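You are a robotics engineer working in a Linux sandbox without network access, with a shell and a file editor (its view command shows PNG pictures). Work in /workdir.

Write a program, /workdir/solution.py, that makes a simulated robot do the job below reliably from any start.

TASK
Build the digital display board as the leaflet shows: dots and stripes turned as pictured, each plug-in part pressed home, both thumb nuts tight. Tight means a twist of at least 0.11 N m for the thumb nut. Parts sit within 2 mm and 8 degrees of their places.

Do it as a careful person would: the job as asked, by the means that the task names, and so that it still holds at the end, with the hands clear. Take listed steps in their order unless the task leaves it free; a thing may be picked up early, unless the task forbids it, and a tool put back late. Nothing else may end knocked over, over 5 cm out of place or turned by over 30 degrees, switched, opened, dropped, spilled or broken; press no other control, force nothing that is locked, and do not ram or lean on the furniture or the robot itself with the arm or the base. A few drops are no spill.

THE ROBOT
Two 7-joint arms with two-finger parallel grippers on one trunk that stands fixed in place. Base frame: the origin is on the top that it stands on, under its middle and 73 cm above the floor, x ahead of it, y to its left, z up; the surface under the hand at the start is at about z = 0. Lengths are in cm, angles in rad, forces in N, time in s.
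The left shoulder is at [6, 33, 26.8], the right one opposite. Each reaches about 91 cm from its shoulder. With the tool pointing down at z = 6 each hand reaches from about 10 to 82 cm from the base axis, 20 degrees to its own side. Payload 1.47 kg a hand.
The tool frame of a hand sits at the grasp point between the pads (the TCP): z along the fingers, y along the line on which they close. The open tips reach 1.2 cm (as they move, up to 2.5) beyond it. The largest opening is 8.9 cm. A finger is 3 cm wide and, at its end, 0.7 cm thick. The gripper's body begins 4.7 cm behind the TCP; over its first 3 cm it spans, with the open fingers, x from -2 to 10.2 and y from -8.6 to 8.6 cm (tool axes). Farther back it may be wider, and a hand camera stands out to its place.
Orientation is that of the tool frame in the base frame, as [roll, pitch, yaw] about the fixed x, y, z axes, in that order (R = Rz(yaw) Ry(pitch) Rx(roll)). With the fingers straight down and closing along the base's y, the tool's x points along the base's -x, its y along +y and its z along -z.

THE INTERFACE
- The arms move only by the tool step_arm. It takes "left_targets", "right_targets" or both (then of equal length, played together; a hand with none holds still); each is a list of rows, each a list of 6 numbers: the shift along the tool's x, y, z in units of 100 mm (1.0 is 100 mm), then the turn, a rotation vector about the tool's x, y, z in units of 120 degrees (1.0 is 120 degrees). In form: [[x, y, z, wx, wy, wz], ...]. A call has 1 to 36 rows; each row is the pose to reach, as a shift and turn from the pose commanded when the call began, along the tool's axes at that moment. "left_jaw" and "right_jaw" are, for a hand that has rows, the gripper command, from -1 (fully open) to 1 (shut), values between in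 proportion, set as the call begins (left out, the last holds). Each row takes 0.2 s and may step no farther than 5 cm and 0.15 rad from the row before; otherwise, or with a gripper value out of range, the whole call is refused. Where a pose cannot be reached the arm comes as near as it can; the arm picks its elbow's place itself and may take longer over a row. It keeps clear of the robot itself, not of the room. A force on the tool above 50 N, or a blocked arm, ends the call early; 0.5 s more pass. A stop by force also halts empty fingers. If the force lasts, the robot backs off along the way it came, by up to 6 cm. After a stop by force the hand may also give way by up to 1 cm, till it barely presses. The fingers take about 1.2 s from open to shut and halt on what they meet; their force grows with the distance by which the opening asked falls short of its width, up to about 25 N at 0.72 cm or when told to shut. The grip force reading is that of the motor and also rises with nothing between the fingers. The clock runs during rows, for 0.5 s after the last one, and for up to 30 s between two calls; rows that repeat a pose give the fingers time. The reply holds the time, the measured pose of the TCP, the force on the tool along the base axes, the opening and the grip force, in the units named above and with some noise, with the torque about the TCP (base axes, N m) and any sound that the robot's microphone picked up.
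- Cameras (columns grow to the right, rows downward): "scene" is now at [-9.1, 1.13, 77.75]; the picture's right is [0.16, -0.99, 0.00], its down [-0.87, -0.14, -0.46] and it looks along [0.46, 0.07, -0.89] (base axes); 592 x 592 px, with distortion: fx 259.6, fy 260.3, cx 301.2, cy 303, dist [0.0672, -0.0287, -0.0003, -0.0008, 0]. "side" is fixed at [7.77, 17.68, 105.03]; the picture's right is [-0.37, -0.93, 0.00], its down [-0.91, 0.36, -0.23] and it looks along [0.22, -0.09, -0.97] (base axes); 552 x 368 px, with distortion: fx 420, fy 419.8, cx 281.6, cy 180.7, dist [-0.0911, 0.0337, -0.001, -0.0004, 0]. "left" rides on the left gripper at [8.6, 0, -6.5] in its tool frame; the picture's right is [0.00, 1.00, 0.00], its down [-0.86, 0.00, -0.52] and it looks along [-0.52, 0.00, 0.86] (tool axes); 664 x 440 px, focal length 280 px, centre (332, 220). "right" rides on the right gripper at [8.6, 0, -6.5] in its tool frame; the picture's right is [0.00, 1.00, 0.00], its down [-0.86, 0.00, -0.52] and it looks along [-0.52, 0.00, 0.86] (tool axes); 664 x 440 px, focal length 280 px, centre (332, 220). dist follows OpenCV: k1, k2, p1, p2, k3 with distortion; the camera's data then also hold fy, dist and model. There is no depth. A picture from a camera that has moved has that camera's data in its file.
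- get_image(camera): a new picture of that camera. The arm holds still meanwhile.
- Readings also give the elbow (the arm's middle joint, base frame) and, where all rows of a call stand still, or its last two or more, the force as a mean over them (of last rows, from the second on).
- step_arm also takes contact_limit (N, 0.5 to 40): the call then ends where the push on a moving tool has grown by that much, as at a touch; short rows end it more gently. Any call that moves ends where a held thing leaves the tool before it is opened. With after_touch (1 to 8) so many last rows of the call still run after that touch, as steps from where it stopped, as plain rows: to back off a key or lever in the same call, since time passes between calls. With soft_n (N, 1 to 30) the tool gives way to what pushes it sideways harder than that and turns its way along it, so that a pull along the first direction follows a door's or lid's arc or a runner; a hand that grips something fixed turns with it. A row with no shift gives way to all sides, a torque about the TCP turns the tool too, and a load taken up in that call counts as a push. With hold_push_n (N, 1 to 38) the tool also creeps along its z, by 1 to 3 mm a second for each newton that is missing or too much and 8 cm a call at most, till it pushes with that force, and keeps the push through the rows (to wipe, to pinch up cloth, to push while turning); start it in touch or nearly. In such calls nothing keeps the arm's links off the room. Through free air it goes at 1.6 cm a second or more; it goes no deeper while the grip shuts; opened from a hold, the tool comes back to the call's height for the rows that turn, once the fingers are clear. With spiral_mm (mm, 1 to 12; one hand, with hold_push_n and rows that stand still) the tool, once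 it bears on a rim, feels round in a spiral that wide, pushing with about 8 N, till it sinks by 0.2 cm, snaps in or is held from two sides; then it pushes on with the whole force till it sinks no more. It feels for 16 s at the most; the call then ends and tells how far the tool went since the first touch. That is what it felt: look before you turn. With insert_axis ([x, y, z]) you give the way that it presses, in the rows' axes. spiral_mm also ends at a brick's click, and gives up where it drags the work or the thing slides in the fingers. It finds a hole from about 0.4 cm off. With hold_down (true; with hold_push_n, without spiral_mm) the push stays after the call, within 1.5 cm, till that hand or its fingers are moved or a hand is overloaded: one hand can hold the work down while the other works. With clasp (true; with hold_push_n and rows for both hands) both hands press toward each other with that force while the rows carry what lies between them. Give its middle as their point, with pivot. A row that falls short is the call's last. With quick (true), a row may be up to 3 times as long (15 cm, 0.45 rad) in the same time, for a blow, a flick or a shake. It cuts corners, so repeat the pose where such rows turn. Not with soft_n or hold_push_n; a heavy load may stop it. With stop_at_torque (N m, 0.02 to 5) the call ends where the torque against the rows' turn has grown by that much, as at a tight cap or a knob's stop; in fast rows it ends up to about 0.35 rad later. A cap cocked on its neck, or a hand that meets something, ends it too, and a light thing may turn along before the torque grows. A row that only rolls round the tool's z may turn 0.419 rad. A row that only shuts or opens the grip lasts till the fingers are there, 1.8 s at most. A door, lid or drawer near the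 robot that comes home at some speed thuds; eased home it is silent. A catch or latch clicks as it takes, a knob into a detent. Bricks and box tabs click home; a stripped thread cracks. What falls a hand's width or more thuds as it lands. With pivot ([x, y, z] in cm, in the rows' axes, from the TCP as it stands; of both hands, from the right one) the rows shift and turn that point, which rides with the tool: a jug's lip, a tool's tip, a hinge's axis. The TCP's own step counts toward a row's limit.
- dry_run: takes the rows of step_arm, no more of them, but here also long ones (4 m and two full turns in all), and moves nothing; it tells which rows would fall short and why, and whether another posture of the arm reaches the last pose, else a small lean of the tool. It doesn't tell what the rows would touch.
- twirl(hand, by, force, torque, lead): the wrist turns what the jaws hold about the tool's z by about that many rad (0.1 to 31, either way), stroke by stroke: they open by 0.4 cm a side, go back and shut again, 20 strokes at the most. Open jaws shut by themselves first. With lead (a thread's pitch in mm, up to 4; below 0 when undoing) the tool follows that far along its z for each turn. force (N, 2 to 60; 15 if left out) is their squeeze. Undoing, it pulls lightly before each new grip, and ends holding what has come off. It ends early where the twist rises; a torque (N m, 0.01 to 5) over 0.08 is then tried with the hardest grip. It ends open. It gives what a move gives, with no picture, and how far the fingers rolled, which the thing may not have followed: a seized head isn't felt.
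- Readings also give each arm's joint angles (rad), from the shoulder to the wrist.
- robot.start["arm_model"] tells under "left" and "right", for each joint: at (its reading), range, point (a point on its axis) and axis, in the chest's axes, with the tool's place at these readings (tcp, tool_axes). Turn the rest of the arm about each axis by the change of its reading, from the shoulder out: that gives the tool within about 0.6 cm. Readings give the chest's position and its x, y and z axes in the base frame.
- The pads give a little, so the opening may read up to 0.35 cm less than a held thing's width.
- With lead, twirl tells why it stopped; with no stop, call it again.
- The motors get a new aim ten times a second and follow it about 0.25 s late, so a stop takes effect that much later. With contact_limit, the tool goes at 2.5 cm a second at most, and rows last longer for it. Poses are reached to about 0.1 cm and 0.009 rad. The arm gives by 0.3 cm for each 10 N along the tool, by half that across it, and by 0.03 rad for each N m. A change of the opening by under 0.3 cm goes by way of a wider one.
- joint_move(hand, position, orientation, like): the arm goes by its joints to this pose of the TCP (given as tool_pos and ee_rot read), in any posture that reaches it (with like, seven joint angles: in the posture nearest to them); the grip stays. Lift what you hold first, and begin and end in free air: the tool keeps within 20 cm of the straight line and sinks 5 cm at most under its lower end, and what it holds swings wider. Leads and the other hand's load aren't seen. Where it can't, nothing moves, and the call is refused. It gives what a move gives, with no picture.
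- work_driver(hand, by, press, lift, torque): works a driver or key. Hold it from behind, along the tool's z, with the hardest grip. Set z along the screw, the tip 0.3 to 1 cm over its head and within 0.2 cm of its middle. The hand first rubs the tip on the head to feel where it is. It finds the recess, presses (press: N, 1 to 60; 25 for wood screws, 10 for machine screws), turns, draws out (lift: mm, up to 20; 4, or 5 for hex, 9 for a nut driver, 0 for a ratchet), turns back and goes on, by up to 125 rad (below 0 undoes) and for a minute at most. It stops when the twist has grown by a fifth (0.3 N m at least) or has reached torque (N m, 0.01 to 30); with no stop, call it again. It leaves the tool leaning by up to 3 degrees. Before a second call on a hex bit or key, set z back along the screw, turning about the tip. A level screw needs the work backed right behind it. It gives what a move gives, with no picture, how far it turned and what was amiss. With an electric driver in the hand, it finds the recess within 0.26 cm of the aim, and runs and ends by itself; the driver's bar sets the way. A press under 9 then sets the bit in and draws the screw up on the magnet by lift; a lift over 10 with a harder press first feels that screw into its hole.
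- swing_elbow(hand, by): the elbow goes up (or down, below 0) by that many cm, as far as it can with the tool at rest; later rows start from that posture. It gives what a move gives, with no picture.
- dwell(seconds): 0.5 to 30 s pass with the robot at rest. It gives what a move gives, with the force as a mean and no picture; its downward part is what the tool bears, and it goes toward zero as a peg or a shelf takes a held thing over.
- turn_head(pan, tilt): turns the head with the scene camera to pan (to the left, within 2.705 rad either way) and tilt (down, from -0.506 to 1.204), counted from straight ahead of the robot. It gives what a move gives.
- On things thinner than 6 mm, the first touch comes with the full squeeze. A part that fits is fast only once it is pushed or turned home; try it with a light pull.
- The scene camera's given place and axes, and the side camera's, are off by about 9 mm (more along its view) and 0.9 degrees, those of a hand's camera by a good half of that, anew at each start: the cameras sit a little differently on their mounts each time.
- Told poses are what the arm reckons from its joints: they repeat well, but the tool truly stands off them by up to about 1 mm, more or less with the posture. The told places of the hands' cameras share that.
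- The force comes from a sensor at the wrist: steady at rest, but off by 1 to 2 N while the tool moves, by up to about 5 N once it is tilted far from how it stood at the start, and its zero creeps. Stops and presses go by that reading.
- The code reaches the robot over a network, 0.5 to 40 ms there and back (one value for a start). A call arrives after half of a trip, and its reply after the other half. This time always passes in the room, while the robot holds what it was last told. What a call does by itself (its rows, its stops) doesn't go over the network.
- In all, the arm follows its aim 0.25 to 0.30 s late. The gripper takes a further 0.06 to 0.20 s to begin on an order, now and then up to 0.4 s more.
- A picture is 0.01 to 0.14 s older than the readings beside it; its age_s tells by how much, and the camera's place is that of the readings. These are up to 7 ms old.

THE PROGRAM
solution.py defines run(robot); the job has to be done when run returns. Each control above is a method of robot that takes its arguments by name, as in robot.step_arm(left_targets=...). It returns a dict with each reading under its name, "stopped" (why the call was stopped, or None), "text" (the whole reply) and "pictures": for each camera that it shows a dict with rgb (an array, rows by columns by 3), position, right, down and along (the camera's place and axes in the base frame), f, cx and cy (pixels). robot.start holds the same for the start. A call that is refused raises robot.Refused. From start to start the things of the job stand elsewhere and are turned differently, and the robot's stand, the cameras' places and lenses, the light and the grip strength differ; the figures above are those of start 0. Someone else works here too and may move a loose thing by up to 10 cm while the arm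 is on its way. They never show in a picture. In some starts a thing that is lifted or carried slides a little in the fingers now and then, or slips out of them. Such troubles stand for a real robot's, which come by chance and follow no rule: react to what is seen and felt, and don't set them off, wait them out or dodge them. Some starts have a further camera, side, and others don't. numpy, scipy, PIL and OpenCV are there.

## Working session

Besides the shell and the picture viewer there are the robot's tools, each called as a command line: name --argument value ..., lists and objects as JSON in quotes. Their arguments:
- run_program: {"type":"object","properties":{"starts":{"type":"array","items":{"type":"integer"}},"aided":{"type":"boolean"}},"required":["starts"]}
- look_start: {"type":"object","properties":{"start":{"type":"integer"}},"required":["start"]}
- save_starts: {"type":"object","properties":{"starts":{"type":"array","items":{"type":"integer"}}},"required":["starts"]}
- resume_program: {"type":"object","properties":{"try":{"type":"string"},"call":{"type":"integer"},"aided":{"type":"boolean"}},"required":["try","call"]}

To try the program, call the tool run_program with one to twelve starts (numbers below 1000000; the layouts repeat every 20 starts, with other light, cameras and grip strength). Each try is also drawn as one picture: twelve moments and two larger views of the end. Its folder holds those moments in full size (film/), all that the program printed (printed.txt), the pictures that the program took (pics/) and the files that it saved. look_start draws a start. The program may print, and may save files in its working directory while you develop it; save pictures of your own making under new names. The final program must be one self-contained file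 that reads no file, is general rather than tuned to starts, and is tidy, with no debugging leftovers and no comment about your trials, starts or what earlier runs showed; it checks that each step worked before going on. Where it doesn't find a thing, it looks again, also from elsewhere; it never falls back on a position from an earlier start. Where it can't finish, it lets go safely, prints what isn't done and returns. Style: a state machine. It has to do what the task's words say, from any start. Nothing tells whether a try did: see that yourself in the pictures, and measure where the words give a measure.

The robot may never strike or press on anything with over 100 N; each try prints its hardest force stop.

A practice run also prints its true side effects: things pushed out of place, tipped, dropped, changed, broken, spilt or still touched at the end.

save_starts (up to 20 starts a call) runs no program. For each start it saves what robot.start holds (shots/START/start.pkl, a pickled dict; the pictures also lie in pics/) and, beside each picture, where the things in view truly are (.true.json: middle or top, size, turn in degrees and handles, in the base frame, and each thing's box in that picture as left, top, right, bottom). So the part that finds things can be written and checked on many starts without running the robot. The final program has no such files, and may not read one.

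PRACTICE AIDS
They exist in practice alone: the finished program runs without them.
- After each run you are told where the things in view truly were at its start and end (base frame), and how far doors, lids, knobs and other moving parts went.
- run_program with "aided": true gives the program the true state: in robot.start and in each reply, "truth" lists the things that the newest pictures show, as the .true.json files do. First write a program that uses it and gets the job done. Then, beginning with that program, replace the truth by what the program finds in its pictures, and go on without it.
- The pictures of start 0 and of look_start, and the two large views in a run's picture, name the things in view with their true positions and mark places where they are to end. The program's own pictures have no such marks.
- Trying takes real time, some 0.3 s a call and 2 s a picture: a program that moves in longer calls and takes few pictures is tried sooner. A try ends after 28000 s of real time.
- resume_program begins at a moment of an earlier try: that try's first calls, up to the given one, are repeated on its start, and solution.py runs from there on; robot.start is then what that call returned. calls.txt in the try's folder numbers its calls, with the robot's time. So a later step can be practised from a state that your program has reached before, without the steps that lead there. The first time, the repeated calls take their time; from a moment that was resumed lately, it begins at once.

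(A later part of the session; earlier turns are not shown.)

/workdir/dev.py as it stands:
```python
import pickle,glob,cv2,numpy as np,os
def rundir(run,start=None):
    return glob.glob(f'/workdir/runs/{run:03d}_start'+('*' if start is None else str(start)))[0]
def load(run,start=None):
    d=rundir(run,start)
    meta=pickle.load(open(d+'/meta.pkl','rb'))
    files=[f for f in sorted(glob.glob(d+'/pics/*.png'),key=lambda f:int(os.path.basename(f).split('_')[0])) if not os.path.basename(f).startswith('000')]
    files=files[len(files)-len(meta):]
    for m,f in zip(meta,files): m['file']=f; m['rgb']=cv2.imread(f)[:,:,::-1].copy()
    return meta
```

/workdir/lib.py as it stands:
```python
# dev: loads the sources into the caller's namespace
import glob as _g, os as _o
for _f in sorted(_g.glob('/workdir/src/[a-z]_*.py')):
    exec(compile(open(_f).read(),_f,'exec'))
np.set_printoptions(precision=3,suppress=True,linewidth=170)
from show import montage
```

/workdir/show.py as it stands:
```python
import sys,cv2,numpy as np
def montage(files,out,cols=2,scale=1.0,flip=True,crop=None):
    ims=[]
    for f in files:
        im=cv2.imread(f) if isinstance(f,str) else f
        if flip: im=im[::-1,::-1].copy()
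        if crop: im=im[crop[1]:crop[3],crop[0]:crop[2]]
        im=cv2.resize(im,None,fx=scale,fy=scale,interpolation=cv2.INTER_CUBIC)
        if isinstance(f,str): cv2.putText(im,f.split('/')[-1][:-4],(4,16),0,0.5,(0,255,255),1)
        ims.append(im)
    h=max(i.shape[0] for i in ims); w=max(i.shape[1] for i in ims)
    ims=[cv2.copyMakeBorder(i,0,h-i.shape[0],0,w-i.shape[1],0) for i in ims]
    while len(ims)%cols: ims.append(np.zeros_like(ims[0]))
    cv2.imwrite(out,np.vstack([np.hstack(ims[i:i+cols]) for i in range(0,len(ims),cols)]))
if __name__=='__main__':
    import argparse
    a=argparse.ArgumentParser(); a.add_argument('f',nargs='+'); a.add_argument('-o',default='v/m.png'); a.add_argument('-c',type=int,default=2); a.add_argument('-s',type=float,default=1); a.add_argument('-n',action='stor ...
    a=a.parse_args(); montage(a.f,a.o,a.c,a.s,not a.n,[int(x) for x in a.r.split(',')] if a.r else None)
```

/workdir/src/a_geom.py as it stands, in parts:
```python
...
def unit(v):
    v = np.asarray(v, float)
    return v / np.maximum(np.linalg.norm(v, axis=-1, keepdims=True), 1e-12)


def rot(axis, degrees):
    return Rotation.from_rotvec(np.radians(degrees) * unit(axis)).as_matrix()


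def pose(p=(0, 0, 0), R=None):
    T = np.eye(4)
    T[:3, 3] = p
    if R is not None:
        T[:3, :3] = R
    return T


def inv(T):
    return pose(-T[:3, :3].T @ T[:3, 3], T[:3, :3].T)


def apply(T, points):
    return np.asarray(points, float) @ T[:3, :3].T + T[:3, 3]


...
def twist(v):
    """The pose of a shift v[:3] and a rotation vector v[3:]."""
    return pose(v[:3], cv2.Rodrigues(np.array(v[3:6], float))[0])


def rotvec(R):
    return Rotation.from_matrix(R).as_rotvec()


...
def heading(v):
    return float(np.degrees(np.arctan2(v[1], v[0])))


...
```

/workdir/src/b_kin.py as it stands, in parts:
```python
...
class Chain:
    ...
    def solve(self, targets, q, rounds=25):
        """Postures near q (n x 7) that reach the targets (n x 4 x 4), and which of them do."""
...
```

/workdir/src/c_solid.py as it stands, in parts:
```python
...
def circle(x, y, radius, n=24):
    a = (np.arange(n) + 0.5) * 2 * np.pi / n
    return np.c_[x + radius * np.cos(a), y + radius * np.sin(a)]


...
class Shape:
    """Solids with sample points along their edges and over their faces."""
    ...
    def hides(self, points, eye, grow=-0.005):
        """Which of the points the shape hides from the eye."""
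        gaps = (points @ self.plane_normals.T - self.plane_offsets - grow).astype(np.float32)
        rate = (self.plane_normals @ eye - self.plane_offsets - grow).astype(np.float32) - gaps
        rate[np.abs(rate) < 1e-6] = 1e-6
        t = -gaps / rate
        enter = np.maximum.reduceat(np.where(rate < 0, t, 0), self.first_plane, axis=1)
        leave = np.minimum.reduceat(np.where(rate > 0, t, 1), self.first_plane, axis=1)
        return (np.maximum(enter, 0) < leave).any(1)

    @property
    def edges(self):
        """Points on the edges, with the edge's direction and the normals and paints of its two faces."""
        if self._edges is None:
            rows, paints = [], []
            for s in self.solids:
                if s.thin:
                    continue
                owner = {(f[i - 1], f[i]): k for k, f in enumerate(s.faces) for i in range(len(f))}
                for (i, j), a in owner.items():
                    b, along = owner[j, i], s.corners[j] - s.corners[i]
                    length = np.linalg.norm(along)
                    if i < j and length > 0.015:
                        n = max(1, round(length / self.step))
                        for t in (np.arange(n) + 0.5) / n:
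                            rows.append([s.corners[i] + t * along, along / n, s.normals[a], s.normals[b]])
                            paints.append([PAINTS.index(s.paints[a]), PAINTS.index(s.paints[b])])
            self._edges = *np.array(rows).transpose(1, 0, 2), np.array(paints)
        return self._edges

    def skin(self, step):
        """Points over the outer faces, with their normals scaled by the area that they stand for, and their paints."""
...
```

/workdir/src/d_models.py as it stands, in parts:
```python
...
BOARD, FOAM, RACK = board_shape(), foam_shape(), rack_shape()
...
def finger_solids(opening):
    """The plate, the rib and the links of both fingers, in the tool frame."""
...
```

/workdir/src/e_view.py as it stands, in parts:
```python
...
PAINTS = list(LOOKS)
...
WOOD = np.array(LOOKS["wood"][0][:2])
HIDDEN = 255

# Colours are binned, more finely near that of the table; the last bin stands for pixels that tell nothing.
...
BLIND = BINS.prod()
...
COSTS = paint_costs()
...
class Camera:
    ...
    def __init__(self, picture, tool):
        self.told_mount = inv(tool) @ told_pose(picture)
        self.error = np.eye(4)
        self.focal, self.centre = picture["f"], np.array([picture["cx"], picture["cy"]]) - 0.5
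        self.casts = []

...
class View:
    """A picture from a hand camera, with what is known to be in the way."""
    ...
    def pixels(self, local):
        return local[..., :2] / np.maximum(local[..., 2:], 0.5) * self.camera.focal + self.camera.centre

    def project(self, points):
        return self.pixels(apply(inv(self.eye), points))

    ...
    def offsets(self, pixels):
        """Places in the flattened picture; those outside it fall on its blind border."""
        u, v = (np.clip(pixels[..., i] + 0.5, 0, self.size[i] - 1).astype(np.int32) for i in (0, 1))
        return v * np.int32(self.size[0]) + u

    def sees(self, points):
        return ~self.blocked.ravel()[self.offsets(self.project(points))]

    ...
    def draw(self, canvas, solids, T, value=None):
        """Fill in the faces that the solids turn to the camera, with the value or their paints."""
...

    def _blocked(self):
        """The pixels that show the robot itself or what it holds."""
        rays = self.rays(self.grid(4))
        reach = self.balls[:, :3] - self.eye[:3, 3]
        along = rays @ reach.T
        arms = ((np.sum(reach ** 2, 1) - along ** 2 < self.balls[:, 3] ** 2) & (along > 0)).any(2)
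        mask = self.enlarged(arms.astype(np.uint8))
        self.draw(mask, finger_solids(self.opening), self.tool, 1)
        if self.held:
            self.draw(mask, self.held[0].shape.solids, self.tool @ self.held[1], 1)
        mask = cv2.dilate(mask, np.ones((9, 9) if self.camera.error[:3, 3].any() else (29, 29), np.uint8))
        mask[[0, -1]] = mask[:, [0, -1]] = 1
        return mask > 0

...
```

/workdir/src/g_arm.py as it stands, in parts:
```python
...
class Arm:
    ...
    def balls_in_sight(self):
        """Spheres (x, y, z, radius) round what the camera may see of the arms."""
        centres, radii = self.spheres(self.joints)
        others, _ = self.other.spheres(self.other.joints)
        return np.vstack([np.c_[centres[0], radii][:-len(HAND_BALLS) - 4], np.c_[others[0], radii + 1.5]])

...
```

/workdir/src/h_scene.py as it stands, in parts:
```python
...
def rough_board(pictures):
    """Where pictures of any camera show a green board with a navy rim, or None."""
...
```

run_program --starts '[10,11,12,14,15,16,17,18,19]' --aided true

```text
start 10: the program ran to its end; ended at 90 s after 57 calls; force stops 0; side effects: none; picture: runs/016_start10/film.png
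truly, at the start (base frame, cm): coin cell middle [31.3, -35.0, 2.0], turned -105.0 degrees; white spacer middle [17.3, -40.3, 0.9], turned 75.0 degrees; white spacer middle [18.7, -6.9, 0.9], turned 10.0 degrees; red window pane middle [41.4, -32.2, 2.1], turned -105.0 degrees; digit module middle [43.7, -7.0, 0.7], turned -176.0 degrees; digit module middle [33.8, 5.1, 0.7], turned 106.0 degrees; digit module middle [44.4, 14.6, 0.7], turned -56.0 degrees; digit module middle [44.9, 30.4, 0.7], turned -165.0 degrees; colon module middle [46.5, 24.9, 0.7], turned 109.0 degrees; long chip middle [33.2, 32.4, 0.5], turned -46.0 degrees; short chip middle [12.8, 7.1, 0.5], turned 103.0 degrees; blue capacitor middle [26.0, 29.1, 0.6], turned 108.0 degrees; brown capacitor middle [27.3, 25.4, 1.0], turned 119.0 degrees; orange relay middle [24.0, -8.6, 1.0], turned 54.0 degrees; buzzer module middle [19.9, 7.0, 0.8], turned 101.0 degrees; white fuse middle [32.5, -30.3, 2.0], turned -105.0 degrees
truly, at the end (base frame, cm): coin cell middle [31.3, -35.0, 2.0], turned -105.0 degrees; white spacer middle [17.3, -40.3, 0.9], turned 75.0 degrees; white spacer middle [18.7, -6.9, 0.9], turned 10.0 degrees; red window pane middle [41.4, -32.2, 2.1], turned -105.0 degrees; digit module middle [43.7, -7.0, 0.7], turned -176.0 degrees; digit module middle [33.8, 5.1, 0.7], turned 106.0 degrees; digit module middle [44.4, 14.6, 0.7], turned -56.0 degrees; digit module middle [44.9, 30.4, 0.7], turned -165.0 degrees; colon module middle [46.5, 24.9, 0.7], turned 109.0 degrees; long chip middle [33.2, 32.4, 0.5], turned -46.0 degrees; short chip middle [12.8, 7.1, 0.5], turned 103.0 degrees; blue capacitor middle [26.0, 29.1, 0.6], turned 108.0 degrees; brown capacitor middle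 [27.3, 25.4, 1.0], turned 119.0 degrees; orange relay middle [24.0, -8.6, 1.0], turned 54.0 degrees; buzzer module middle [19.9, 7.0, 0.8], turned 101.0 degrees; white fuse middle [32.5, -30.3, 2.0], turned -105.0 degrees
done 90.0

start 11: the program ran to its end; ended at 90 s after 56 calls; force stops 0; side effects: none; picture: runs/016_start11/film.png
truly, at the start (base frame, cm): coin cell middle [29.8, -28.6, 2.0], turned -90.0 degrees; white spacer middle [38.6, -36.2, 0.9], turned -125.0 degrees; white spacer middle [48.0, -19.4, 0.9], turned -173.0 degrees; red window pane middle [38.8, -23.3, 2.1], turned -90.0 degrees; digit module middle [21.6, 31.5, 0.7], turned -99.0 degrees; digit module middle [25.1, 37.7, 0.7], turned 6.0 degrees; digit module middle [23.1, 0.3, 0.7], turned 47.0 degrees; digit module middle [43.2, 16.2, 0.7], turned -13.0 degrees; colon module middle [24.0, 10.1, 0.7], turned -125.0 degrees; long chip middle [14.7, 20.8, 0.5], turned 81.0 degrees; short chip middle [43.4, 24.6, 0.5], turned 99.0 degrees; blue capacitor middle [37.3, 33.9, 2.5], turned 83.0 degrees; brown capacitor middle [30.5, 27.7, 1.9], turned 165.0 degrees; orange relay middle [43.4, 31.7, 1.0], turned 110.0 degrees; buzzer module middle [42.8, 41.4, 0.8], turned 109.0 degrees; white fuse middle [29.7, -23.7, 2.0], turned -90.0 degrees
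truly, at the end (base frame, cm): coin cell middle [29.8, -28.6, 2.0], turned -90.0 degrees; white spacer middle [38.6, -36.2, 0.9], turned -125.0 degrees; white spacer middle [48.0, -19.4, 0.9], turned -173.0 degrees; red window pane middle [38.8, -23.3, 2.1], turned -90.0 degrees; digit module middle [21.6, 31.5, 0.7], turned -99.0 degrees; digit module middle [25.1, 37.7, 0.7], turned 6.0 degrees; digit module middle [23.1, 0.3, 0.7], turned 47.0 degrees; digit module middle [43.2, 16.2, 0.7], turned -13.0 degrees; colon module middle [24.0, 10.1, 0.7], turned -125.0 degrees; long chip middle [14.7, 20.8, 0.5], turned 81.0 degrees; short chip middle [43.4, 24.6, 0.5], turned 99.0 degrees; blue capacitor middle [37.3, 33.9, 2.5], turned 83.0 degrees; brown capacitor middle [30.5, 27.7, 1.9], turned 165.0 degrees; orange relay middle [43.4, 31.7, 1.0], turned 110.0 degrees; buzzer module middle [42.8, 41.4, 0.8], turned 109.0 degrees; white fuse middle [29.7, -23.7, 2.0], turned -90.0 degrees
done 89.7

start 12: the program ran to its end; ended at 117 s after 60 calls; force stops 0; side effects: none; picture: runs/016_start12/film.png
truly, at the start (base frame, cm): coin cell middle [17.8, -36.1, 2.0], turned -94.0 degrees; white spacer middle [32.5, -41.9, 0.9], turned 9.0 degrees; white spacer middle [14.5, -16.2, 0.9], turned -32.0 degrees; red window pane middle [27.1, -31.3, 2.1], turned -94.0 degrees; digit module middle [15.1, 13.5, 0.7], turned 79.0 degrees; digit module middle [34.2, 13.3, 0.7], turned -18.0 degrees; digit module middle [22.0, 26.2, 1.8], turned -148.0 degrees; digit module middle [17.6, 32.0, 1.2], turned -118.0 degrees; colon module middle [22.4, 14.0, 1.5], turned -178.0 degrees; long chip middle [22.4, 41.4, 0.5], turned 177.0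 degrees; short chip middle [32.8, 5.3, 0.5], turned 67.0 degrees; blue capacitor middle [26.7, 28.9, 1.6], turned -26.0 degrees; brown capacitor middle [25.9, 34.0, 0.5], turned 70.0 degrees; orange relay middle [11.3, 20.8, 1.0], turned 69.0 degrees; buzzer module middle [13.2, -10.6, 0.8], turned -51.0 degrees; white fuse middle [18.0, -31.2, 2.0], turned -94.0 degrees
truly, at the end (base frame, cm): coin cell middle [17.8, -36.1, 2.0], turned -94.0 degrees; white spacer middle [32.5, -41.9, 0.9], turned 9.0 degrees; white spacer middle [14.5, -16.2, 0.9], turned -32.0 degrees; red window pane middle [27.1, -31.3, 2.1], turned -94.0 degrees; digit module middle [15.1, 13.5, 0.7], turned 79.0 degrees; digit module middle [34.2, 13.3, 0.7], turned -18.0 degrees; digit module middle [22.0, 26.2, 1.8], turned -148.0 degrees; digit module middle [17.6, 32.0, 1.2], turned -118.0 degrees; colon module middle [22.4, 14.0, 1.5], turned -178.0 degrees; long chip middle [22.4, 41.4, 0.5], turned 177.0 degrees; short chip middle [32.8, 5.3, 0.5], turned 67.0 degrees; blue capacitor middle [26.7, 28.9, 1.6], turned -26.0 degrees; brown capacitor middle [25.9, 34.0, 0.5], turned 70.0 degrees; orange relay middle [11.3, 20.8, 1.0], turned 69.0 degrees; buzzer module middle [13.2, -10.6, 0.8], turned -51.0 degrees; white fuse middle [18.0, -31.2, 2.0], turned -94.0 degrees
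done 116.5

start 14: the program ran to its end; ended at 88 s after 56 calls; force stops 0; side effects: none; picture: runs/016_start14/film.png
truly, at the start (base frame, cm): coin cell middle [28.9, -31.3, 2.0], turned -86.0 degrees; white spacer middle [31.5, -24.8, 1.9], turned 108.0 degrees; white spacer middle [19.9, 0.2, 0.9], turned 47.0 degrees; red window pane middle [37.5, -25.2, 2.1], turned -86.0 degrees; digit module middle [28.2, 42.6, 0.7], turned 103.0 degrees; digit module middle [46.4, 38.4, 0.7], turned 42.0 degrees; digit module middle [42.8, 0.8, 0.7], turned 174.0 degrees; digit module middle [21.8, 35.1, 0.7], turned -31.0 degrees; colon module middle [28.8, 37.7, 0.9], turned 16.0 degrees; long chip middle [25.4, 22.8, 0.5], turned 59.0 degrees; short chip middle [20.3, 10.7, 0.5], turned 148.0 degrees; blue capacitor middle [44.0, 34.8, 0.7], turned -59.0 degrees; brown capacitor middle [22.3, 8.1, 0.5], turned -73.0 degrees; orange relay middle [31.8, 15.6, 0.8], turned 46.0 degrees; buzzer module middle [44.9, 28.1, 0.8], turned 167.0 degrees; white fuse middle [28.5, -26.4, 2.0], turned -86.0 degrees
truly, at the end (base frame, cm): coin cell middle [28.9, -31.3, 2.0], turned -86.0 degrees; white spacer middle [31.5, -24.8, 1.9], turned 108.0 degrees; white spacer middle [19.9, 0.2, 0.9], turned 47.0 degrees; red window pane middle [37.5, -25.2, 2.1], turned -86.0 degrees; digit module middle [28.2, 42.6, 0.7], turned 103.0 degrees; digit module middle [46.4, 38.4, 0.7], turned 42.0 degrees; digit module middle [42.8, 0.8, 0.7], turned 174.0 degrees; digit module middle [21.8, 35.1, 0.7], turned -31.0 degrees; colon module middle [28.8, 37.7, 0.9], turned 16.0 degrees; long chip middle [25.4, 22.8, 0.5], turned 59.0 degrees; short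 chip middle [20.3, 10.7, 0.5], turned 148.0 degrees; blue capacitor middle [44.0, 34.8, 0.7], turned -59.0 degrees; brown capacitor middle [22.3, 8.1, 0.5], turned -73.0 degrees; orange relay middle [31.8, 15.6, 0.8], turned 46.0 degrees; buzzer module middle [44.9, 28.1, 0.8], turned 167.0 degrees; white fuse middle [28.5, -26.4, 2.0], turned -86.0 degrees
done 88.5

start 15: the program ran to its end; ended at 96 s after 57 calls; force stops 0; side effects: none; picture: runs/016_start15/film.png
truly, at the start (base frame, cm): coin cell middle [25.9, -40.5, 2.0], turned -89.0 degrees; white spacer middle [11.3, -9.9, 0.9], turned -176.0 degrees; white spacer middle [13.0, -24.6, 0.9], turned -138.0 degrees; red window pane middle [34.8, -35.0, 2.1], turned -89.0 degrees; digit module middle [34.0, 5.9, 1.2], turned -141.0 degrees; digit module middle [15.6, 8.1, 0.7], turned 35.0 degrees; digit module middle [37.4, 30.1, 0.7], turned -47.0 degrees; digit module middle [19.3, 14.4, 0.7], turned -23.0 degrees; colon module middle [43.3, 20.1, 0.7], turned 163.0 degrees; long chip middle [44.9, 26.7, 0.5], turned 6.0 degrees; short chip middle [43.6, -5.5, 0.5], turned -55.0 degrees; blue capacitor middle [37.2, -9.4, 0.7], turned 115.0 degrees; brown capacitor middle [32.4, 33.3, 0.5], turned -59.0 degrees; orange relay middle [37.1, -16.3, 1.0], turned -63.0 degrees; buzzer module middle [17.6, -18.2, 0.8], turned 158.0 degrees; white fuse middle [25.8, -35.6, 2.0], turned -89.0 degrees
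truly, at the end (base frame, cm): coin cell middle [25.9, -40.5, 2.0], turned -89.0 degrees; white spacer middle [11.3, -9.9, 0.9], turned -176.0 degrees; white spacer middle [13.0, -24.6, 0.9], turned -138.0 degrees; red window pane middle [34.8, -35.0, 2.1], turned -89.0 degrees; digit module middle [34.0, 5.9, 1.2], turned -141.0 degrees; digit module middle [15.6, 8.1, 0.7], turned 35.0 degrees; digit module middle [37.4, 30.1, 0.7], turned -47.0 degrees; digit module middle [19.3, 14.4, 0.7], turned -23.0 degrees; colon module middle [43.3, 20.1, 0.7], turned 163.0 degrees; long chip middle [44.9, 26.7, 0.5], turned 6.0 degrees; short chip middle [43.6, -5.5, 0.5], turned -55.0 degrees; blue capacitor middle [37.2, -9.4, 0.7], turned 115.0 degrees; brown capacitor middle [32.4, 33.3, 0.5], turned -59.0 degrees; orange relay middle [37.1, -16.3, 1.0], turned -63.0 degrees; buzzer module middle [17.6, -18.2, 0.8], turned 158.0 degrees; white fuse middle [25.8, -35.6, 2.0], turned -89.0 degrees
done 95.7

start 16: the program ran to its end; ended at 99 s after 62 calls; force stops 0; side effects: none; picture: runs/016_start16/film.png
truly, at the start (base frame, cm): coin cell middle [19.8, -38.6, 2.0], turned -90.0 degrees; white spacer middle [9.0, -11.2, 0.9], turned -59.0 degrees; white spacer middle [40.1, -46.9, 0.9], turned 89.0 degrees; red window pane middle [28.8, -33.3, 2.1], turned -90.0 degrees; digit module middle [29.6, 5.7, 0.7], turned -66.0 degrees; digit module middle [33.9, -5.8, 0.7], turned -107.0 degrees; digit module middle [27.7, 33.1, 0.7], turned -55.0 degrees; digit module middle [12.3, 12.8, 0.7], turned 160.0 degrees; colon module middle [35.5, 30.1, 0.7], turned -80.0 degrees; long chip middle [36.9, 16.3, 0.5], turned 64.0 degrees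; short chip middle [6.2, -5.9, 0.5], turned -21.0 degrees; blue capacitor middle [15.0, 23.8, 0.7], turned -98.0 degrees; brown capacitor middle [10.8, -19.4, 0.5], turned 164.0 degrees; orange relay middle [33.9, -13.3, 1.0], turned 176.0 degrees; buzzer module middle [15.1, -20.4, 0.8], turned -54.0 degrees; white fuse middle [19.7, -33.7, 2.0], turned -90.0 degrees
truly, at the end (base frame, cm): coin cell middle [19.8, -38.6, 2.0], turned -90.0 degrees; white spacer middle [9.0, -11.2, 0.9], turned -59.0 degrees; white spacer middle [40.1, -46.9, 0.9], turned 89.0 degrees; red window pane middle [28.8, -33.3, 2.1], turned -90.0 degrees; digit module middle [29.6, 5.7, 0.7], turned -66.0 degrees; digit module middle [33.9, -5.8, 0.7], turned -107.0 degrees; digit module middle [27.7, 33.1, 0.7], turned -55.0 degrees; digit module middle [12.3, 12.8, 0.7], turned 160.0 degrees; colon module middle [35.5, 30.1, 0.7], turned -80.0 degrees; long chip middle [36.9, 16.3, 0.5], turned 64.0 degrees; short chip middle [6.2, -5.9, 0.5], turned -21.0 degrees; blue capacitor middle [15.0, 23.8, 0.7], turned -98.0 degrees; brown capacitor middle [10.8, -19.4, 0.5], turned 164.0 degrees; orange relay middle [33.9, -13.3, 1.0], turned 176.0 degrees; buzzer module middle [15.1, -20.4, 0.8], turned -54.0 degrees; white fuse middle [19.7, -33.7, 2.0], turned -90.0 degrees
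done 99.1

start 17: the program ran to its end; ended at 89 s after 55 calls; force stops 0; side effects: none; picture: runs/016_start17/film.png
truly, at the start (base frame, cm): coin cell middle [21.3, -30.8, 2.0], turned -106.0 degrees; white spacer middle [47.2, -2.9, 0.9], turned -91.0 degrees; white spacer middle [23.9, -17.3, 1.9], turned 96.0 degrees; red window pane middle [31.4, -28.2, 2.1], turned -106.0 degrees; digit module middle [43.6, 39.9, 0.7], turned -13.0 degrees; digit module middle [30.5, 38.9, 0.7], turned 23.0 degrees; digit module middle [32.4, 14.8, 0.9], turned -174.0 degrees; digit module middle [43.5, 25.0, 0.7], turned -91.0 degrees; colon module middle [20.4, 9.4, 0.7], turned 97.0 degrees; long chip middle [42.5, 32.1, 1.1], turned 32.0 degrees; short chip middle [45.8, 6.4, 0.5], turned 27.0 degrees; blue capacitor middle [35.3, 38.6, 0.7], turned -9.0 degrees; brown capacitor middle [34.7, 27.5, 2.2], turned -177.0 degrees; orange relay middle [23.3, 24.7, 1.0], turned -55.0 degrees; buzzer module middle [22.1, 33.3, 0.8], turned 58.0 degrees; white fuse middle [22.6, -26.1, 2.0], turned -106.0 degrees
truly, at the end (base frame, cm): coin cell middle [21.3, -30.8, 2.0], turned -106.0 degrees; white spacer middle [47.2, -2.9, 0.9], turned -91.0 degrees; white spacer middle [23.9, -17.3, 1.9], turned 96.0 degrees; red window pane middle [31.4, -28.2, 2.1], turned -106.0 degrees; digit module middle [43.6, 39.9, 0.7], turned -13.0 degrees; digit module middle [30.5, 38.9, 0.7], turned 23.0 degrees; digit module middle [32.4, 14.8, 0.9], turned -174.0 degrees; digit module middle [43.5, 25.0, 0.7], turned -91.0 degrees; colon module middle [20.4, 9.4, 0.7], turned 97.0 degrees; long chip middle [42.5, 32.1, 1.1], turned 32.0 degrees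; short chip middle [45.8, 6.4, 0.5], turned 27.0 degrees; blue capacitor middle [35.3, 38.6, 0.7], turned -9.0 degrees; brown capacitor middle [34.7, 27.5, 2.2], turned -177.0 degrees; orange relay middle [23.3, 24.7, 1.0], turned -55.0 degrees; buzzer module middle [22.1, 33.3, 0.8], turned 58.0 degrees; white fuse middle [22.6, -26.1, 2.0], turned -106.0 degrees
done 88.5

start 18: the program ran to its end; ended at 86 s after 55 calls; force stops 0; side effects: none; picture: runs/016_start18/film.png
truly, at the start (base frame, cm): coin cell middle [29.8, -38.6, 2.0], turned -90.0 degrees; white spacer middle [30.2, -42.2, 1.9], turned -138.0 degrees; white spacer middle [48.0, -10.7, 0.9], turned -59.0 degrees; red window pane middle [38.8, -33.2, 2.1], turned -90.0 degrees; digit module middle [31.0, 31.6, 0.7], turned 124.0 degrees; digit module middle [21.3, 6.2, 0.7], turned -114.0 degrees; digit module middle [41.9, 3.0, 0.7], turned -12.0 degrees; digit module middle [25.5, 24.0, 0.7], turned 81.0 degrees; colon module middle [24.0, 19.4, 0.7], turned -26.0 degrees; long chip middle [34.3, 12.7, 1.5], turned 24.0 degrees; short chip middle [10.2, -0.9, 0.5], turned -177.0 degrees; blue capacitor middle [24.6, -6.1, 0.6], turned 44.0 degrees; brown capacitor middle [34.8, -22.3, 0.5], turned 179.0 degrees; orange relay middle [45.8, 16.9, 1.0], turned 114.0 degrees; buzzer module middle [47.5, 22.0, 0.8], turned -162.0 degrees; white fuse middle [29.7, -33.7, 2.0], turned -90.0 degrees
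truly, at the end (base frame, cm): coin cell middle [29.8, -38.6, 2.0], turned -90.0 degrees; white spacer middle [30.2, -42.2, 1.9], turned -138.0 degrees; white spacer middle [48.0, -10.7, 0.9], turned -59.0 degrees; red window pane middle [38.8, -33.2, 2.1], turned -90.0 degrees; digit module middle [31.0, 31.6, 0.7], turned 124.0 degrees; digit module middle [21.3, 6.2, 0.7], turned -114.0 degrees; digit module middle [41.9, 3.0, 0.7], turned -12.0 degrees; digit module middle [25.5, 24.0, 0.7], turned 81.0 degrees; colon module middle [24.0, 19.4, 0.7], turned -26.0 degrees; long chip middle [34.3, 12.7, 1.5], turned 24.0 degrees; short chip middle [10.2, -0.9, 0.5], turned -177.0 degrees; blue capacitor middle [24.6, -6.1, 0.6], turned 44.0 degrees; brown capacitor middle [34.8, -22.3, 0.5], turned 179.0 degrees; orange relay middle [45.8, 16.9, 1.0], turned 114.0 degrees; buzzer module middle [47.5, 22.0, 0.8], turned -162.0 degrees; white fuse middle [29.7, -33.7, 2.0], turned -90.0 degrees
done 85.9

start 19: the program ran to its end; ended at 86 s after 55 calls; force stops 0; side effects: none; picture: runs/016_start19/film.png
truly, at the start (base frame, cm): coin cell middle [19.8, -37.4, 2.0], turned -101.0 degrees; white spacer middle [51.1, -28.4, 0.9], turned -64.0 degrees; white spacer middle [21.5, -11.2, 0.9], turned -156.0 degrees; red window pane middle [29.7, -33.9, 2.1], turned -101.0 degrees; digit module middle [30.7, 31.7, 0.7], turned -40.0 degrees; digit module middle [44.5, -3.7, 0.7], turned 175.0 degrees; digit module middle [37.1, 32.1, 0.7], turned -71.0 degrees; digit module middle [35.7, 6.1, 0.7], turned 6.0 degrees; colon module middle [24.6, -1.5, 0.7], turned -173.0 degrees; long chip middle [16.5, 2.3, 0.5], turned 14.0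 degrees; short chip middle [18.7, 6.5, 0.5], turned 34.0 degrees; blue capacitor middle [39.0, 28.3, 0.6], turned -98.0 degrees; brown capacitor middle [40.7, -11.9, 0.5], turned -1.0 degrees; orange relay middle [42.5, 23.3, 1.0], turned -167.0 degrees; buzzer module middle [26.0, 29.6, 0.8], turned 40.0 degrees; white fuse middle [20.7, -32.6, 2.0], turned -101.0 degrees
truly, at the end (base frame, cm): coin cell middle [19.8, -37.4, 2.0], turned -101.0 degrees; white spacer middle [51.1, -28.4, 0.9], turned -64.0 degrees; white spacer middle [21.5, -11.2, 0.9], turned -156.0 degrees; red window pane middle [29.7, -33.9, 2.1], turned -101.0 degrees; digit module middle [30.7, 31.7, 0.7], turned -40.0 degrees; digit module middle [44.5, -3.7, 0.7], turned 175.0 degrees; digit module middle [37.1, 32.1, 0.7], turned -71.0 degrees; digit module middle [35.7, 6.1, 0.7], turned 6.0 degrees; colon module middle [24.6, -1.5, 0.7], turned -173.0 degrees; long chip middle [16.5, 2.3, 0.5], turned 14.0 degrees; short chip middle [18.7, 6.5, 0.5], turned 34.0 degrees; blue capacitor middle [39.0, 28.3, 0.6], turned -98.0 degrees; brown capacitor middle [40.7, -11.9, 0.5], turned -1.0 degrees; orange relay middle [42.5, 23.3, 1.0], turned -167.0 degrees; buzzer module middle [26.0, 29.6, 0.8], turned 40.0 degrees; white fuse middle [20.7, -32.6, 2.0], turned -101.0 degrees
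done 85.9
```

```bash
cd /workdir
cat > src/f_fit.py <<'E'

# ----------------------------------------------------------------------------
# Fitting shapes to pictures
# ----------------------------------------------------------------------------

RANDOM = np.random.default_rng(0)


def nudged(T, centre, moves):
    """The pose T after each of the moves: a shift and a rotation vector about the centre, in base axes."""
    moves = np.atleast_2d(moves)
    turns = Rotation.from_rotvec(moves[:, 3:]).as_matrix()
    poses = np.tile(np.eye(4), (len(moves), 1, 1))
    poses[:, :3, :3] = turns @ T[:3, :3]
    poses[:, :3, 3] = turns @ (T[:3, 3] - centre) + centre + moves[:, :3]
    return poses


def likeness(views, shape, poses, step, shaded=False):
    """How much better than the ground behind it the shape explains the pictures at each pose, and its area in them.

    With `shaded`, faces that the shape itself hides are left out; that is slower.
    """
    points, areas, paints = shape.skin(step)
    poses = np.reshape(poses, (-1, 4, 4))
    score, area = np.zeros((2, len(poses)))
    for view in views:
        for i in range(0, len(poses), 400):
            local = (inv(view.eye) @ poses[i:i + 400]).astype(np.float32)
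            seen = points @ local[:, :3, :3].transpose(0, 2, 1) + local[:, None, :3, 3]
            eyes = -np.einsum("nab,na->nb", local[:, :3, :3], local[:, :3, 3])
            weight = np.maximum(0, eyes @ areas.T - np.sum(areas * points, 1)) * view.camera.focal ** 2 / np.maximum(seen[..., 2], 3) ** 3
            if shaded:
                weight *= [~shape.hides(points, eye) for eye in eyes]
            at = view.offsets(view.pixels(seen))
            bins = view.bins.ravel()[at]
            score[i:i + 400] += np.sum(weight * (view.ground.ravel()[at] - COSTS[paints, bins]), 1)
            area[i:i + 400] += np.sum(weight * (bins != BLIND), 1)
    return score, area


def climb(score, T, centre, spread, rounds=8, tries=100):
    """The best pose near T, found by drawing poses ever closer round the best ones so far."""
    mean, cover = np.zeros(6), np.diag(np.square(spread))
    for _ in range(rounds):
        moves = np.vstack([mean, RANDOM.multivariate_normal(mean, cover, tries)])
        best = moves[np.argsort(-score(nudged(T, centre, moves)))[:tries // 8]]
        cover = 0.3 * cover + 0.7 * (best - mean).T @ (best - mean) / len(best)
        mean = best.mean(0)
    return nudged(T, centre, mean)[0]


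class Outline:
    """The edges of a shape as they are found in a picture, within `reach` pixels of where its pose puts them."""

    def __init__(self, view, shape, T, reach, others=()):
        self.view = view
        points, steps, one, two, paints, printed = shape.edges
        eye = apply(inv(T), view.eye[:3, 3])
        first, second = np.sum(one * (eye - points), 1) > 0, np.sum(two * (eye - points), 1) > 0
        keep = ((first ^ second) | (first & second & (paints[:, 0] != paints[:, 1]))) & (~printed | (reach < 2.5))
        keep &= view.sees(apply(T, points))
        for blocker, place, grow in [(shape, T, -0.005), *[(*other, 0.08) for other in others]]:
            keep[keep] = ~blocker.hides(apply(inv(place) @ T, points[keep]), apply(inv(place), view.eye[:3, 3]), grow)
        self.points = points[keep]
        self.pixels = view.project(apply(T, self.points))
        along = view.project(apply(T, self.points + steps[keep])) - self.pixels
        self.normals = unit(along)[:, ::-1] * [1, -1]
        self.lengths = np.minimum(np.linalg.norm(along, axis=1), 4)
        self.weights = self.lengths
        if keep.any():
            self._search(unit(along), reach)

    def _search(self, along, reach):
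        across = np.arange(-reach - 1, reach + 1.1, 0.5)
        line = self.pixels[:, None] + across[:, None] * self.normals[:, None]
        image = self.view.smooth()
        profile = sum(cv2.remap(image, (line + k * along[:, None]).astype(np.float32), None, cv2.INTER_LINEAR) for k in (-1, 0, 1))
        slope = np.linalg.norm(profile[:, 2:] - profile[:, :-2], axis=2) / (profile[:, 1:-1].mean((1, 2)) + 90)[:, None]
        peaks = slope[:, 1:-1] * (slope[:, 1:-1] >= np.maximum(slope[:, 2:], slope[:, :-2]))
        i = (peaks * np.exp(-0.5 * (across[2:-2] / reach) ** 2)).argmax(1)
        rows = np.arange(len(i))
        before, top, after = (slope[rows, i + k] for k in range(3))
        offset = across[2 + i] + np.clip(0.25 * (before - after) / np.minimum(before - 2 * top + after, -1e-6), -0.5, 0.5)
        self.pixels = self.pixels + offset[:, None] * self.normals
        self.weights = self.lengths * np.clip((peaks[rows, i] - 0.03) / 0.08, 0, 1)

    def misses(self, T):
        return np.sum((self.view.project(apply(T, self.points)) - self.pixels) * self.normals, 1)


def descend(misses, weights, spread, scale):
    """The values, each about zero within its spread, that make the misses least. Misses over `scale` count little."""
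    spread = np.asarray(spread, float)
    x = np.zeros(len(spread))
    start = misses(x)
    slopes = np.stack([(misses(1e-3 * row) - start) / 1e-3 if row.any() else 0 * start for row in np.diag(spread)], 1)
    for _ in range(5):
        trust = 0.1 * weights / (scale ** 2 + (start + slopes @ x) ** 2)
        x = -np.linalg.solve((slopes.T * trust) @ slopes + np.eye(len(x)), (slopes.T * trust) @ start)
    return x * spread


def snug(views, shape, T, spread, reaches=(3, 2, 1.5), others=()):
    """The pose near T at which the edges fit best, and the share of the edges that are found there."""
    for reach in reaches:
        outlines = [Outline(view, shape, T, reach, others) for view in views]
        weights = np.concatenate([outline.weights for outline in outlines])
        centre = apply(T, shape.centre)

        def misses(move):
            moved = nudged(T, centre, move)[0]
            return np.concatenate([outline.misses(moved) for outline in outlines])

        move = descend(misses, weights, spread, reach / 4)
        found = weights @ np.exp(-0.5 * (misses(move) / 0.7) ** 2) / (sum(outline.lengths.sum() for outline in outlines) + 1e-6)
        T = nudged(T, centre, move)[0]
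    return T, found


def level(shift, turn):
    """The spread of a thing that stays flat on the table."""
    return np.array([shift, shift, 0, 0, 0, turn])


def free(shift, turn):
    return np.array([shift] * 3 + [turn] * 3)


def calibrate(camera, views, board):
    """Find how the camera truly sits, from pictures of the board with the hand turned different ways.

    Returns the board's pose and the share of its edges that are found.
    """
    places = []
    for view in views:
        view.expect([])
        T = climb(lambda poses: likeness([view], BOARD, poses, 0.5)[0], board, board[:3, 3], level(1.2, 0.04))
        T = climb(lambda poses: likeness([view], BOARD, poses, 0.3)[0], T, T[:3, 3], [0.15, 0.15, 0.3, 0.01, 0.01, 0.01])
        places.append(snug([view], BOARD, T, free(0.3, 0.02), (5, 3, 2))[0])
    for reach in (2, 2, 2, 1.5):
        outlines = [Outline(view, BOARD, T, reach) for view, T in zip(views, places)]
        weights = np.concatenate([outline.weights for outline in outlines])
        error = camera.error

        def misses(x):
            camera.error = error @ twist(x[:6])
            moved = nudged(board, board[:3, 3], x[6:])[0]
            return np.concatenate([outline.misses(moved) for outline in outlines])

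        x = descend(misses, weights, np.r_[free(0.5, 0.012), level(1, 0.05)], max(0.5, np.median(np.abs(misses(np.zeros(12))))))
        found = weights @ np.exp(-0.5 * misses(x) ** 2) / (sum(outline.lengths.sum() for outline in outlines) + 1e-6)
        board = nudged(board, board[:3, 3], x[6:])[0]
        if found > 0.3:
            places = [board] * len(views)
    return board, found
E
./py - <<'E'
s=open('src/c_solid.py').read()
s=s.replace('''"""Points on the edges, with the edge's direction and the normals and paints of its two faces."""''','''"""Points on the edges, with the step to the next, the normals and paints of the two faces, and which are print."""''')
s=s.replace("rows, paints = [], []\n            for s in self.solids:\n                if s.thin:","rows, paints, printed = [], [], []\n            for s in self.solids:\n                if s.thin:")
s=s.replace("PAINTS.index(s.paints[b])])\n","PAINTS.index(s.paints[b])])\n                            printed.append(s.flat)\n")
s=s.replace(".transpose(1, 0, 2), np.array(paints)",".transpose(1, 0, 2), np.array(paints), np.array(printed)")
open('src/c_solid.py','w').write(s)
s=open('src/e_view.py').read()
s=s.replace('''    def _blocked(self):''','''    def smooth(self):
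        return cv2.GaussianBlur(self.rgb.astype(np.float32), (0, 0), 0.7)

    def expect(self, things):
        """Work out how well the table and the things on it, as (shape, pose) from the bottom up, explain each pixel."""
        paints = np.full(self.bins.shape, PAINTS.index("wood"), np.uint8)
        for shape, T in things:
            self.draw(paints, shape.in_drawing_order(apply(inv(T), self.eye[:3, 3])), T)
        near = np.ones((3, 3), np.uint8)
        self.ground = np.minimum.reduce([COSTS[layer, self.bins] for layer in (paints, cv2.dilate(paints, near), cv2.erode(paints, near))])
        return paints

    def _blocked(self):''')
s=s.replace("HIDDEN = 255\n","")
s=s.replace("np.array([picture[\"cx\"], picture[\"cy\"]]) - 0.5","np.float32([picture[\"cx\"], picture[\"cy\"]]) - 0.5").replace('picture["f"], np.float32','float(picture["f"]), np.float32')
open('src/e_view.py','w').write(s)
s=open('src/c_solid.py').read()
s=s.replace('''    @property
    def edges(self):''','''    def in_drawing_order(self, eye):
        """The solids from the bottom up, and of those on one level the far ones first."""
        return sorted(self.solids, key=lambda s: (s.flat, round(s.corners[:, 2].min(), 1), -np.linalg.norm(s.corners.mean(0) - eye)))

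    @property
    def edges(self):''')
open('src/c_solid.py','w').write(s)
E
cat > exp/data.py <<'E'
from lib import *
from dev import *
cv2.setNumThreads(1)
RUN={s:14 if s in (0,13) else 15 if s<10 else 16 for s in range(20)}
class FakeRig:
    def __init__(s,st):
        s.reading=dict(st); s.room=None; s.arms={n:Arm(s,n) for n in ('left','right')}
def views_of(run,start,tags=None,rig=None):
    st=pickle.load(open(rundir(run,start)+'/start.pkl','rb')); rig=rig or FakeRig(st); V=[]
    for m in load(run,start):
        if tags and not any(t in m['tag'] for t in tags): continue
        for k in ('left','right'): rig.reading[k+'_joint angles']=m['q'][k]
        a=rig.arms[m['cam']]; v=View(m,a.camera,m['w'][m['cam']],a.balls_in_sight()); v.tag,v.cam,v.truth,v.T=m['tag'],m['cam'],m['truth'],m['T'][m['cam']]; V.append(v)
    return rig,st,V
def overlay(v,items,k=1,centre=None,half=None,gain=.8,mask=False):
    im=cv2.resize(v.rgb[:,:,::-1],None,fx=k,fy=k,interpolation=cv2.INTER_CUBIC); im=(255*(im/255)**gain).astype('u1')
    if mask: im[cv2.resize(v.blocked.astype('u1'),None,fx=k,fy=k,interpolation=0)>0,0]=160
    for sh,T in items:
        o=Outline(v,sh,T,1.5)
        for u in v.project(apply(T,o.points)): cv2.circle(im,tuple(int(round(x)) for x in (u+0.5)*k-0.5),0,(255,255,0),-1)
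    if half: im=cv2.getRectSubPix(im,(2*half*k,2*half*k),tuple(float(x) for x in (v.project(np.array(centre,float))+.5)*k))
    return im[::-1,::-1].copy()
def err6(E): return np.r_[E[:3,3],np.degrees(rotvec(E[:3,:3]))]
E
cat > exp/t_cal.py <<'E'
from data import *
import sys
out={}
for s in range(20):
    t=time.time(); rig,st,V=views_of(RUN[s],s,['calib']); B0=rough_board(list(st['pictures'].values())); line=f'{s:2d}'
    out[s]={}
    for n,a in rig.arms.items():
        B,f=calibrate(a.camera,[v for v in V if v.cam==n],B0); out[s][n]=(a.camera.error,B)
        line+=f' | {B[:2,3].round(2)} {heading(B[:3,0]):.2f} f={f:.2f} {err6(a.camera.error).round(2)}'
    print(line,round(time.time()-t,1),flush=True)
    if s==13: montage([overlay(v,[(BOARD,out[s][v.cam][1])],mask=True) for v in V[2:6]],'v/m.png',2,1,flip=False)
pickle.dump(out,open('exp/cal.pkl','wb'))
E
./py exp/t_cal.py
```

```text
 0 | [32.78  2.2 ] -88.69 f=0.80 [-0.5   0.16 -0.33  0.19  0.73 -1.55] | [33.12  2.28] -89.74 f=0.86 [-0.36  0.46 -0.03 -0.06 -0.04  0.17] 6.4
 1 | [27.86 -2.76] -88.86 f=0.80 [ 0.37  0.76 -0.13 -0.2   0.58 -0.8 ] | [28.03 -2.79] -89.69 f=0.84 [-0.78  0.2   0.03 -0.05 -0.11 -0.34] 6.3
 2 | [23.02 -7.94] -88.97 f=0.83 [-0.24 -0.39  0.91 -0.13  0.47 -0.18] | [23.02 -7.71] -90.04 f=0.82 [-0.07  0.08  0.18 -0.11 -0.26 -0.04] 6.3
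 3 | [33.17 -7.85] -88.85 f=0.84 [-0.14  0.24  0.63 -0.48  0.61 -0.75] | [33.05 -7.73] -91.55 f=0.84 [-0.47 -0.34 -0.14 -0.25 -0.33  1.61] 6.4
 4 | [33.03 -2.65] -89.75 f=0.81 [-0.18  0.3   0.22 -0.03  0.4   0.11] | [32.96 -2.74] -90.17 f=0.85 [-0.36 -0.1   0.61 -0.21 -0.01  0.27] 6.2
 5 | [32.91  2.33] -91.05 f=0.86 [-0.3   0.    0.24 -0.35 -0.38  0.8 ] | [33.03  2.24] -89.46 f=0.84 [ 0.06  0.4  -1.97 -0.55  0.21 -0.34] 6.2
 6 | [33.08 -2.62] -89.00 f=0.82 [-0.25  0.04 -0.58  0.41  0.6  -0.5 ] | [32.92 -2.78] -89.59 f=0.86 [-0.25 -0.04 -0.18 -0.05 -0.11  0.09] 6.0
 7 | [22.83 -7.78] -91.38 f=0.85 [ 0.11 -0.31 -0.64  0.2  -0.46  0.37] | [23.04 -7.83] -89.73 f=0.84 [ 0.07  0.42 -0.11  0.28  0.3  -0.28] 6.3
 8 | [32.87 -2.87] -93.11 f=0.86 [ 0.3  -0.13  0.05 -0.23 -1.03  2.82] | [33.05 -2.7 ] -89.80 f=0.85 [-0.17 -0.12  0.01  0.03  0.49 -0.01] 6.3
 9 | [27.79 -2.75] -89.28 f=0.82 [ 0.14  0.39  0.06  0.16  0.51 -0.84] | [27.96 -2.74] -89.34 f=0.82 [ 0.33 -0.28  0.25 -0.07  0.34  0.02] 6.4
10 | [33.08 -7.75] -89.46 f=0.82 [ 0.14  0.17 -0.25 -0.16 -0.15 -0.13] | [32.97 -7.78] -90.73 f=0.81 [ 0.39 -0.64 -0.61 -0.37 -0.41  0.97] 6.2
11 | [32.85  2.26] -89.46 f=0.83 [-0.03 -0.35  0.55 -0.03  0.03 -0.83] | [33.1   2.25] -90.03 f=0.85 [-0.   -0.36  0.34  0.19 -0.24 -0.46] 6.2
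12 | [23.08 -2.66] -90.69 f=0.82 [ 0.5   0.35  0.63 -0.17 -0.56  0.52] | [22.95 -2.8 ] -91.55 f=0.87 [ 0.02  0.41 -0.01  0.11 -0.6   1.23] 6.1
13 | [ 32.95 -12.6 ] -89.27 f=0.81 [-0.64 -0.31 -0.33  0.16  0.86 -0.33] | [ 32.93 -12.77] -90.34 f=0.79 [-0.47  0.01 -0.5  -0.34 -0.34 -0.48] 7.0
14 | [32.9   2.29] -90.11 f=0.83 [ 0.49 -0.23 -0.   -0.02 -0.27  0.45] | [33.09  2.16] -89.44 f=0.83 [-0.48 -0.19 -0.46  0.12  0.21 -0.41] 5.9
15 | [28.19 -7.71] -91.49 f=0.77 [ 0.32 -0.62 -0.45  0.05 -0.75  0.8 ] | [27.97 -7.8 ] -87.37 f=0.80 [-0.56 -0.14  0.7  -0.02  0.88 -2.07] 6.1
16 | [22.86 -7.82] -90.01 f=0.82 [ 0.21  0.42 -0.91  0.19 -0.52 -0.65] | [23.07 -7.76] -90.43 f=0.77 [-0.54  0.73 -0.75 -0.2  -0.49  0.67] 6.4
17 | [32.91  2.18] -91.99 f=0.82 [ 0.76  0.25  0.16  0.37 -1.18  1.85] | [32.99  2.3 ] -87.45 f=0.80 [-0.33 -0.11 -0.85  0.61  0.79 -2.12] 6.4
18 | [33.12 -7.72] -90.76 f=0.85 [-0.05  0.18 -0.61 -0.28 -0.38  0.48] | [33.04 -7.72] -88.30 f=0.84 [ 0.12  0.26  0.69  0.05  0.61 -1.67] 6.1
19 | [32.82 -7.84] -90.14 f=0.81 [-0.48 -0.12  0.17 -0.07 -0.56  0.03] | [33.06 -7.71] -90.25 f=0.83 [-0.13 -0.17 -0.61  0.1   0.09 -0.14] 6.0
```

View /workdir/v/m.png

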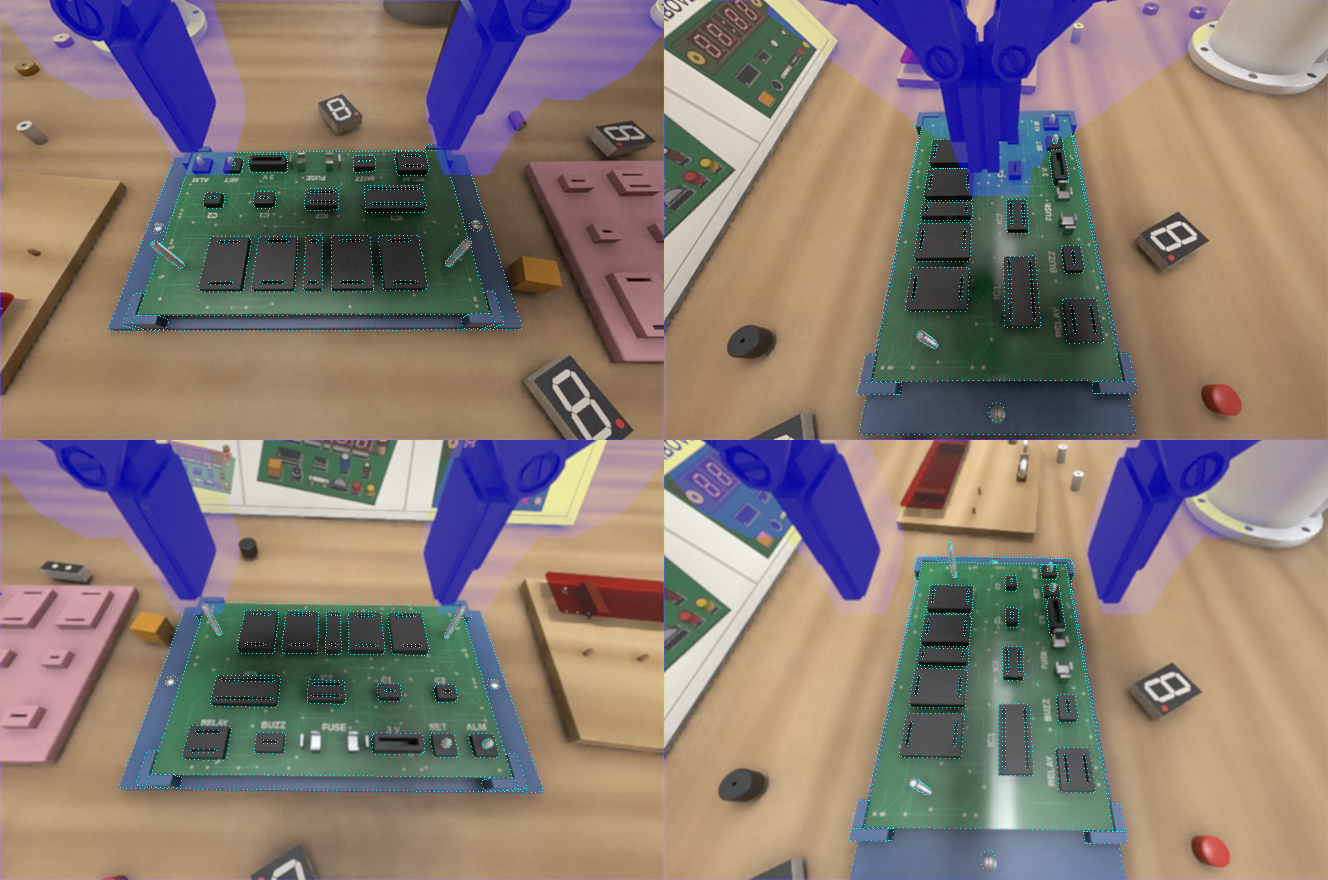

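```bash
cd /workdir && cat > exp/t_fing.py <<'E'
from data import *
cal=pickle.load(open('exp/cal.pkl','rb'))
def fixed(s,n):
    rig,st,V=views_of(RUN[s],s,['calib']); a=rig.arms[n]; E,B=cal[s][n]; V=[v for v in V if v.cam==n]
    d=-90-heading(B[:3,0]); M=a.camera.told_mount
    a.camera.error=inv(M)@pose(R=rot(Z,-d))@M@E
    return V
if __name__=='__main__':
    out=[]
    for s,n in ((0,'right'),(4,'left')):
        V=fixed(s,n)
        for v in (V[0],V[3]):
            v.blocked[:]=False; sh=Shape(finger_solids(v.opening),0.1); sh.solids
            im=overlay(v,[(sh,v.tool)],k=3,gain=.5); out.append(im[:620,150:1050] if v.opening>5 else im[:620,550:1450])
    montage(out,'v/m.png',2,1,flip=False)
E
./py exp/t_fing.py
```

```text
(no output)
```

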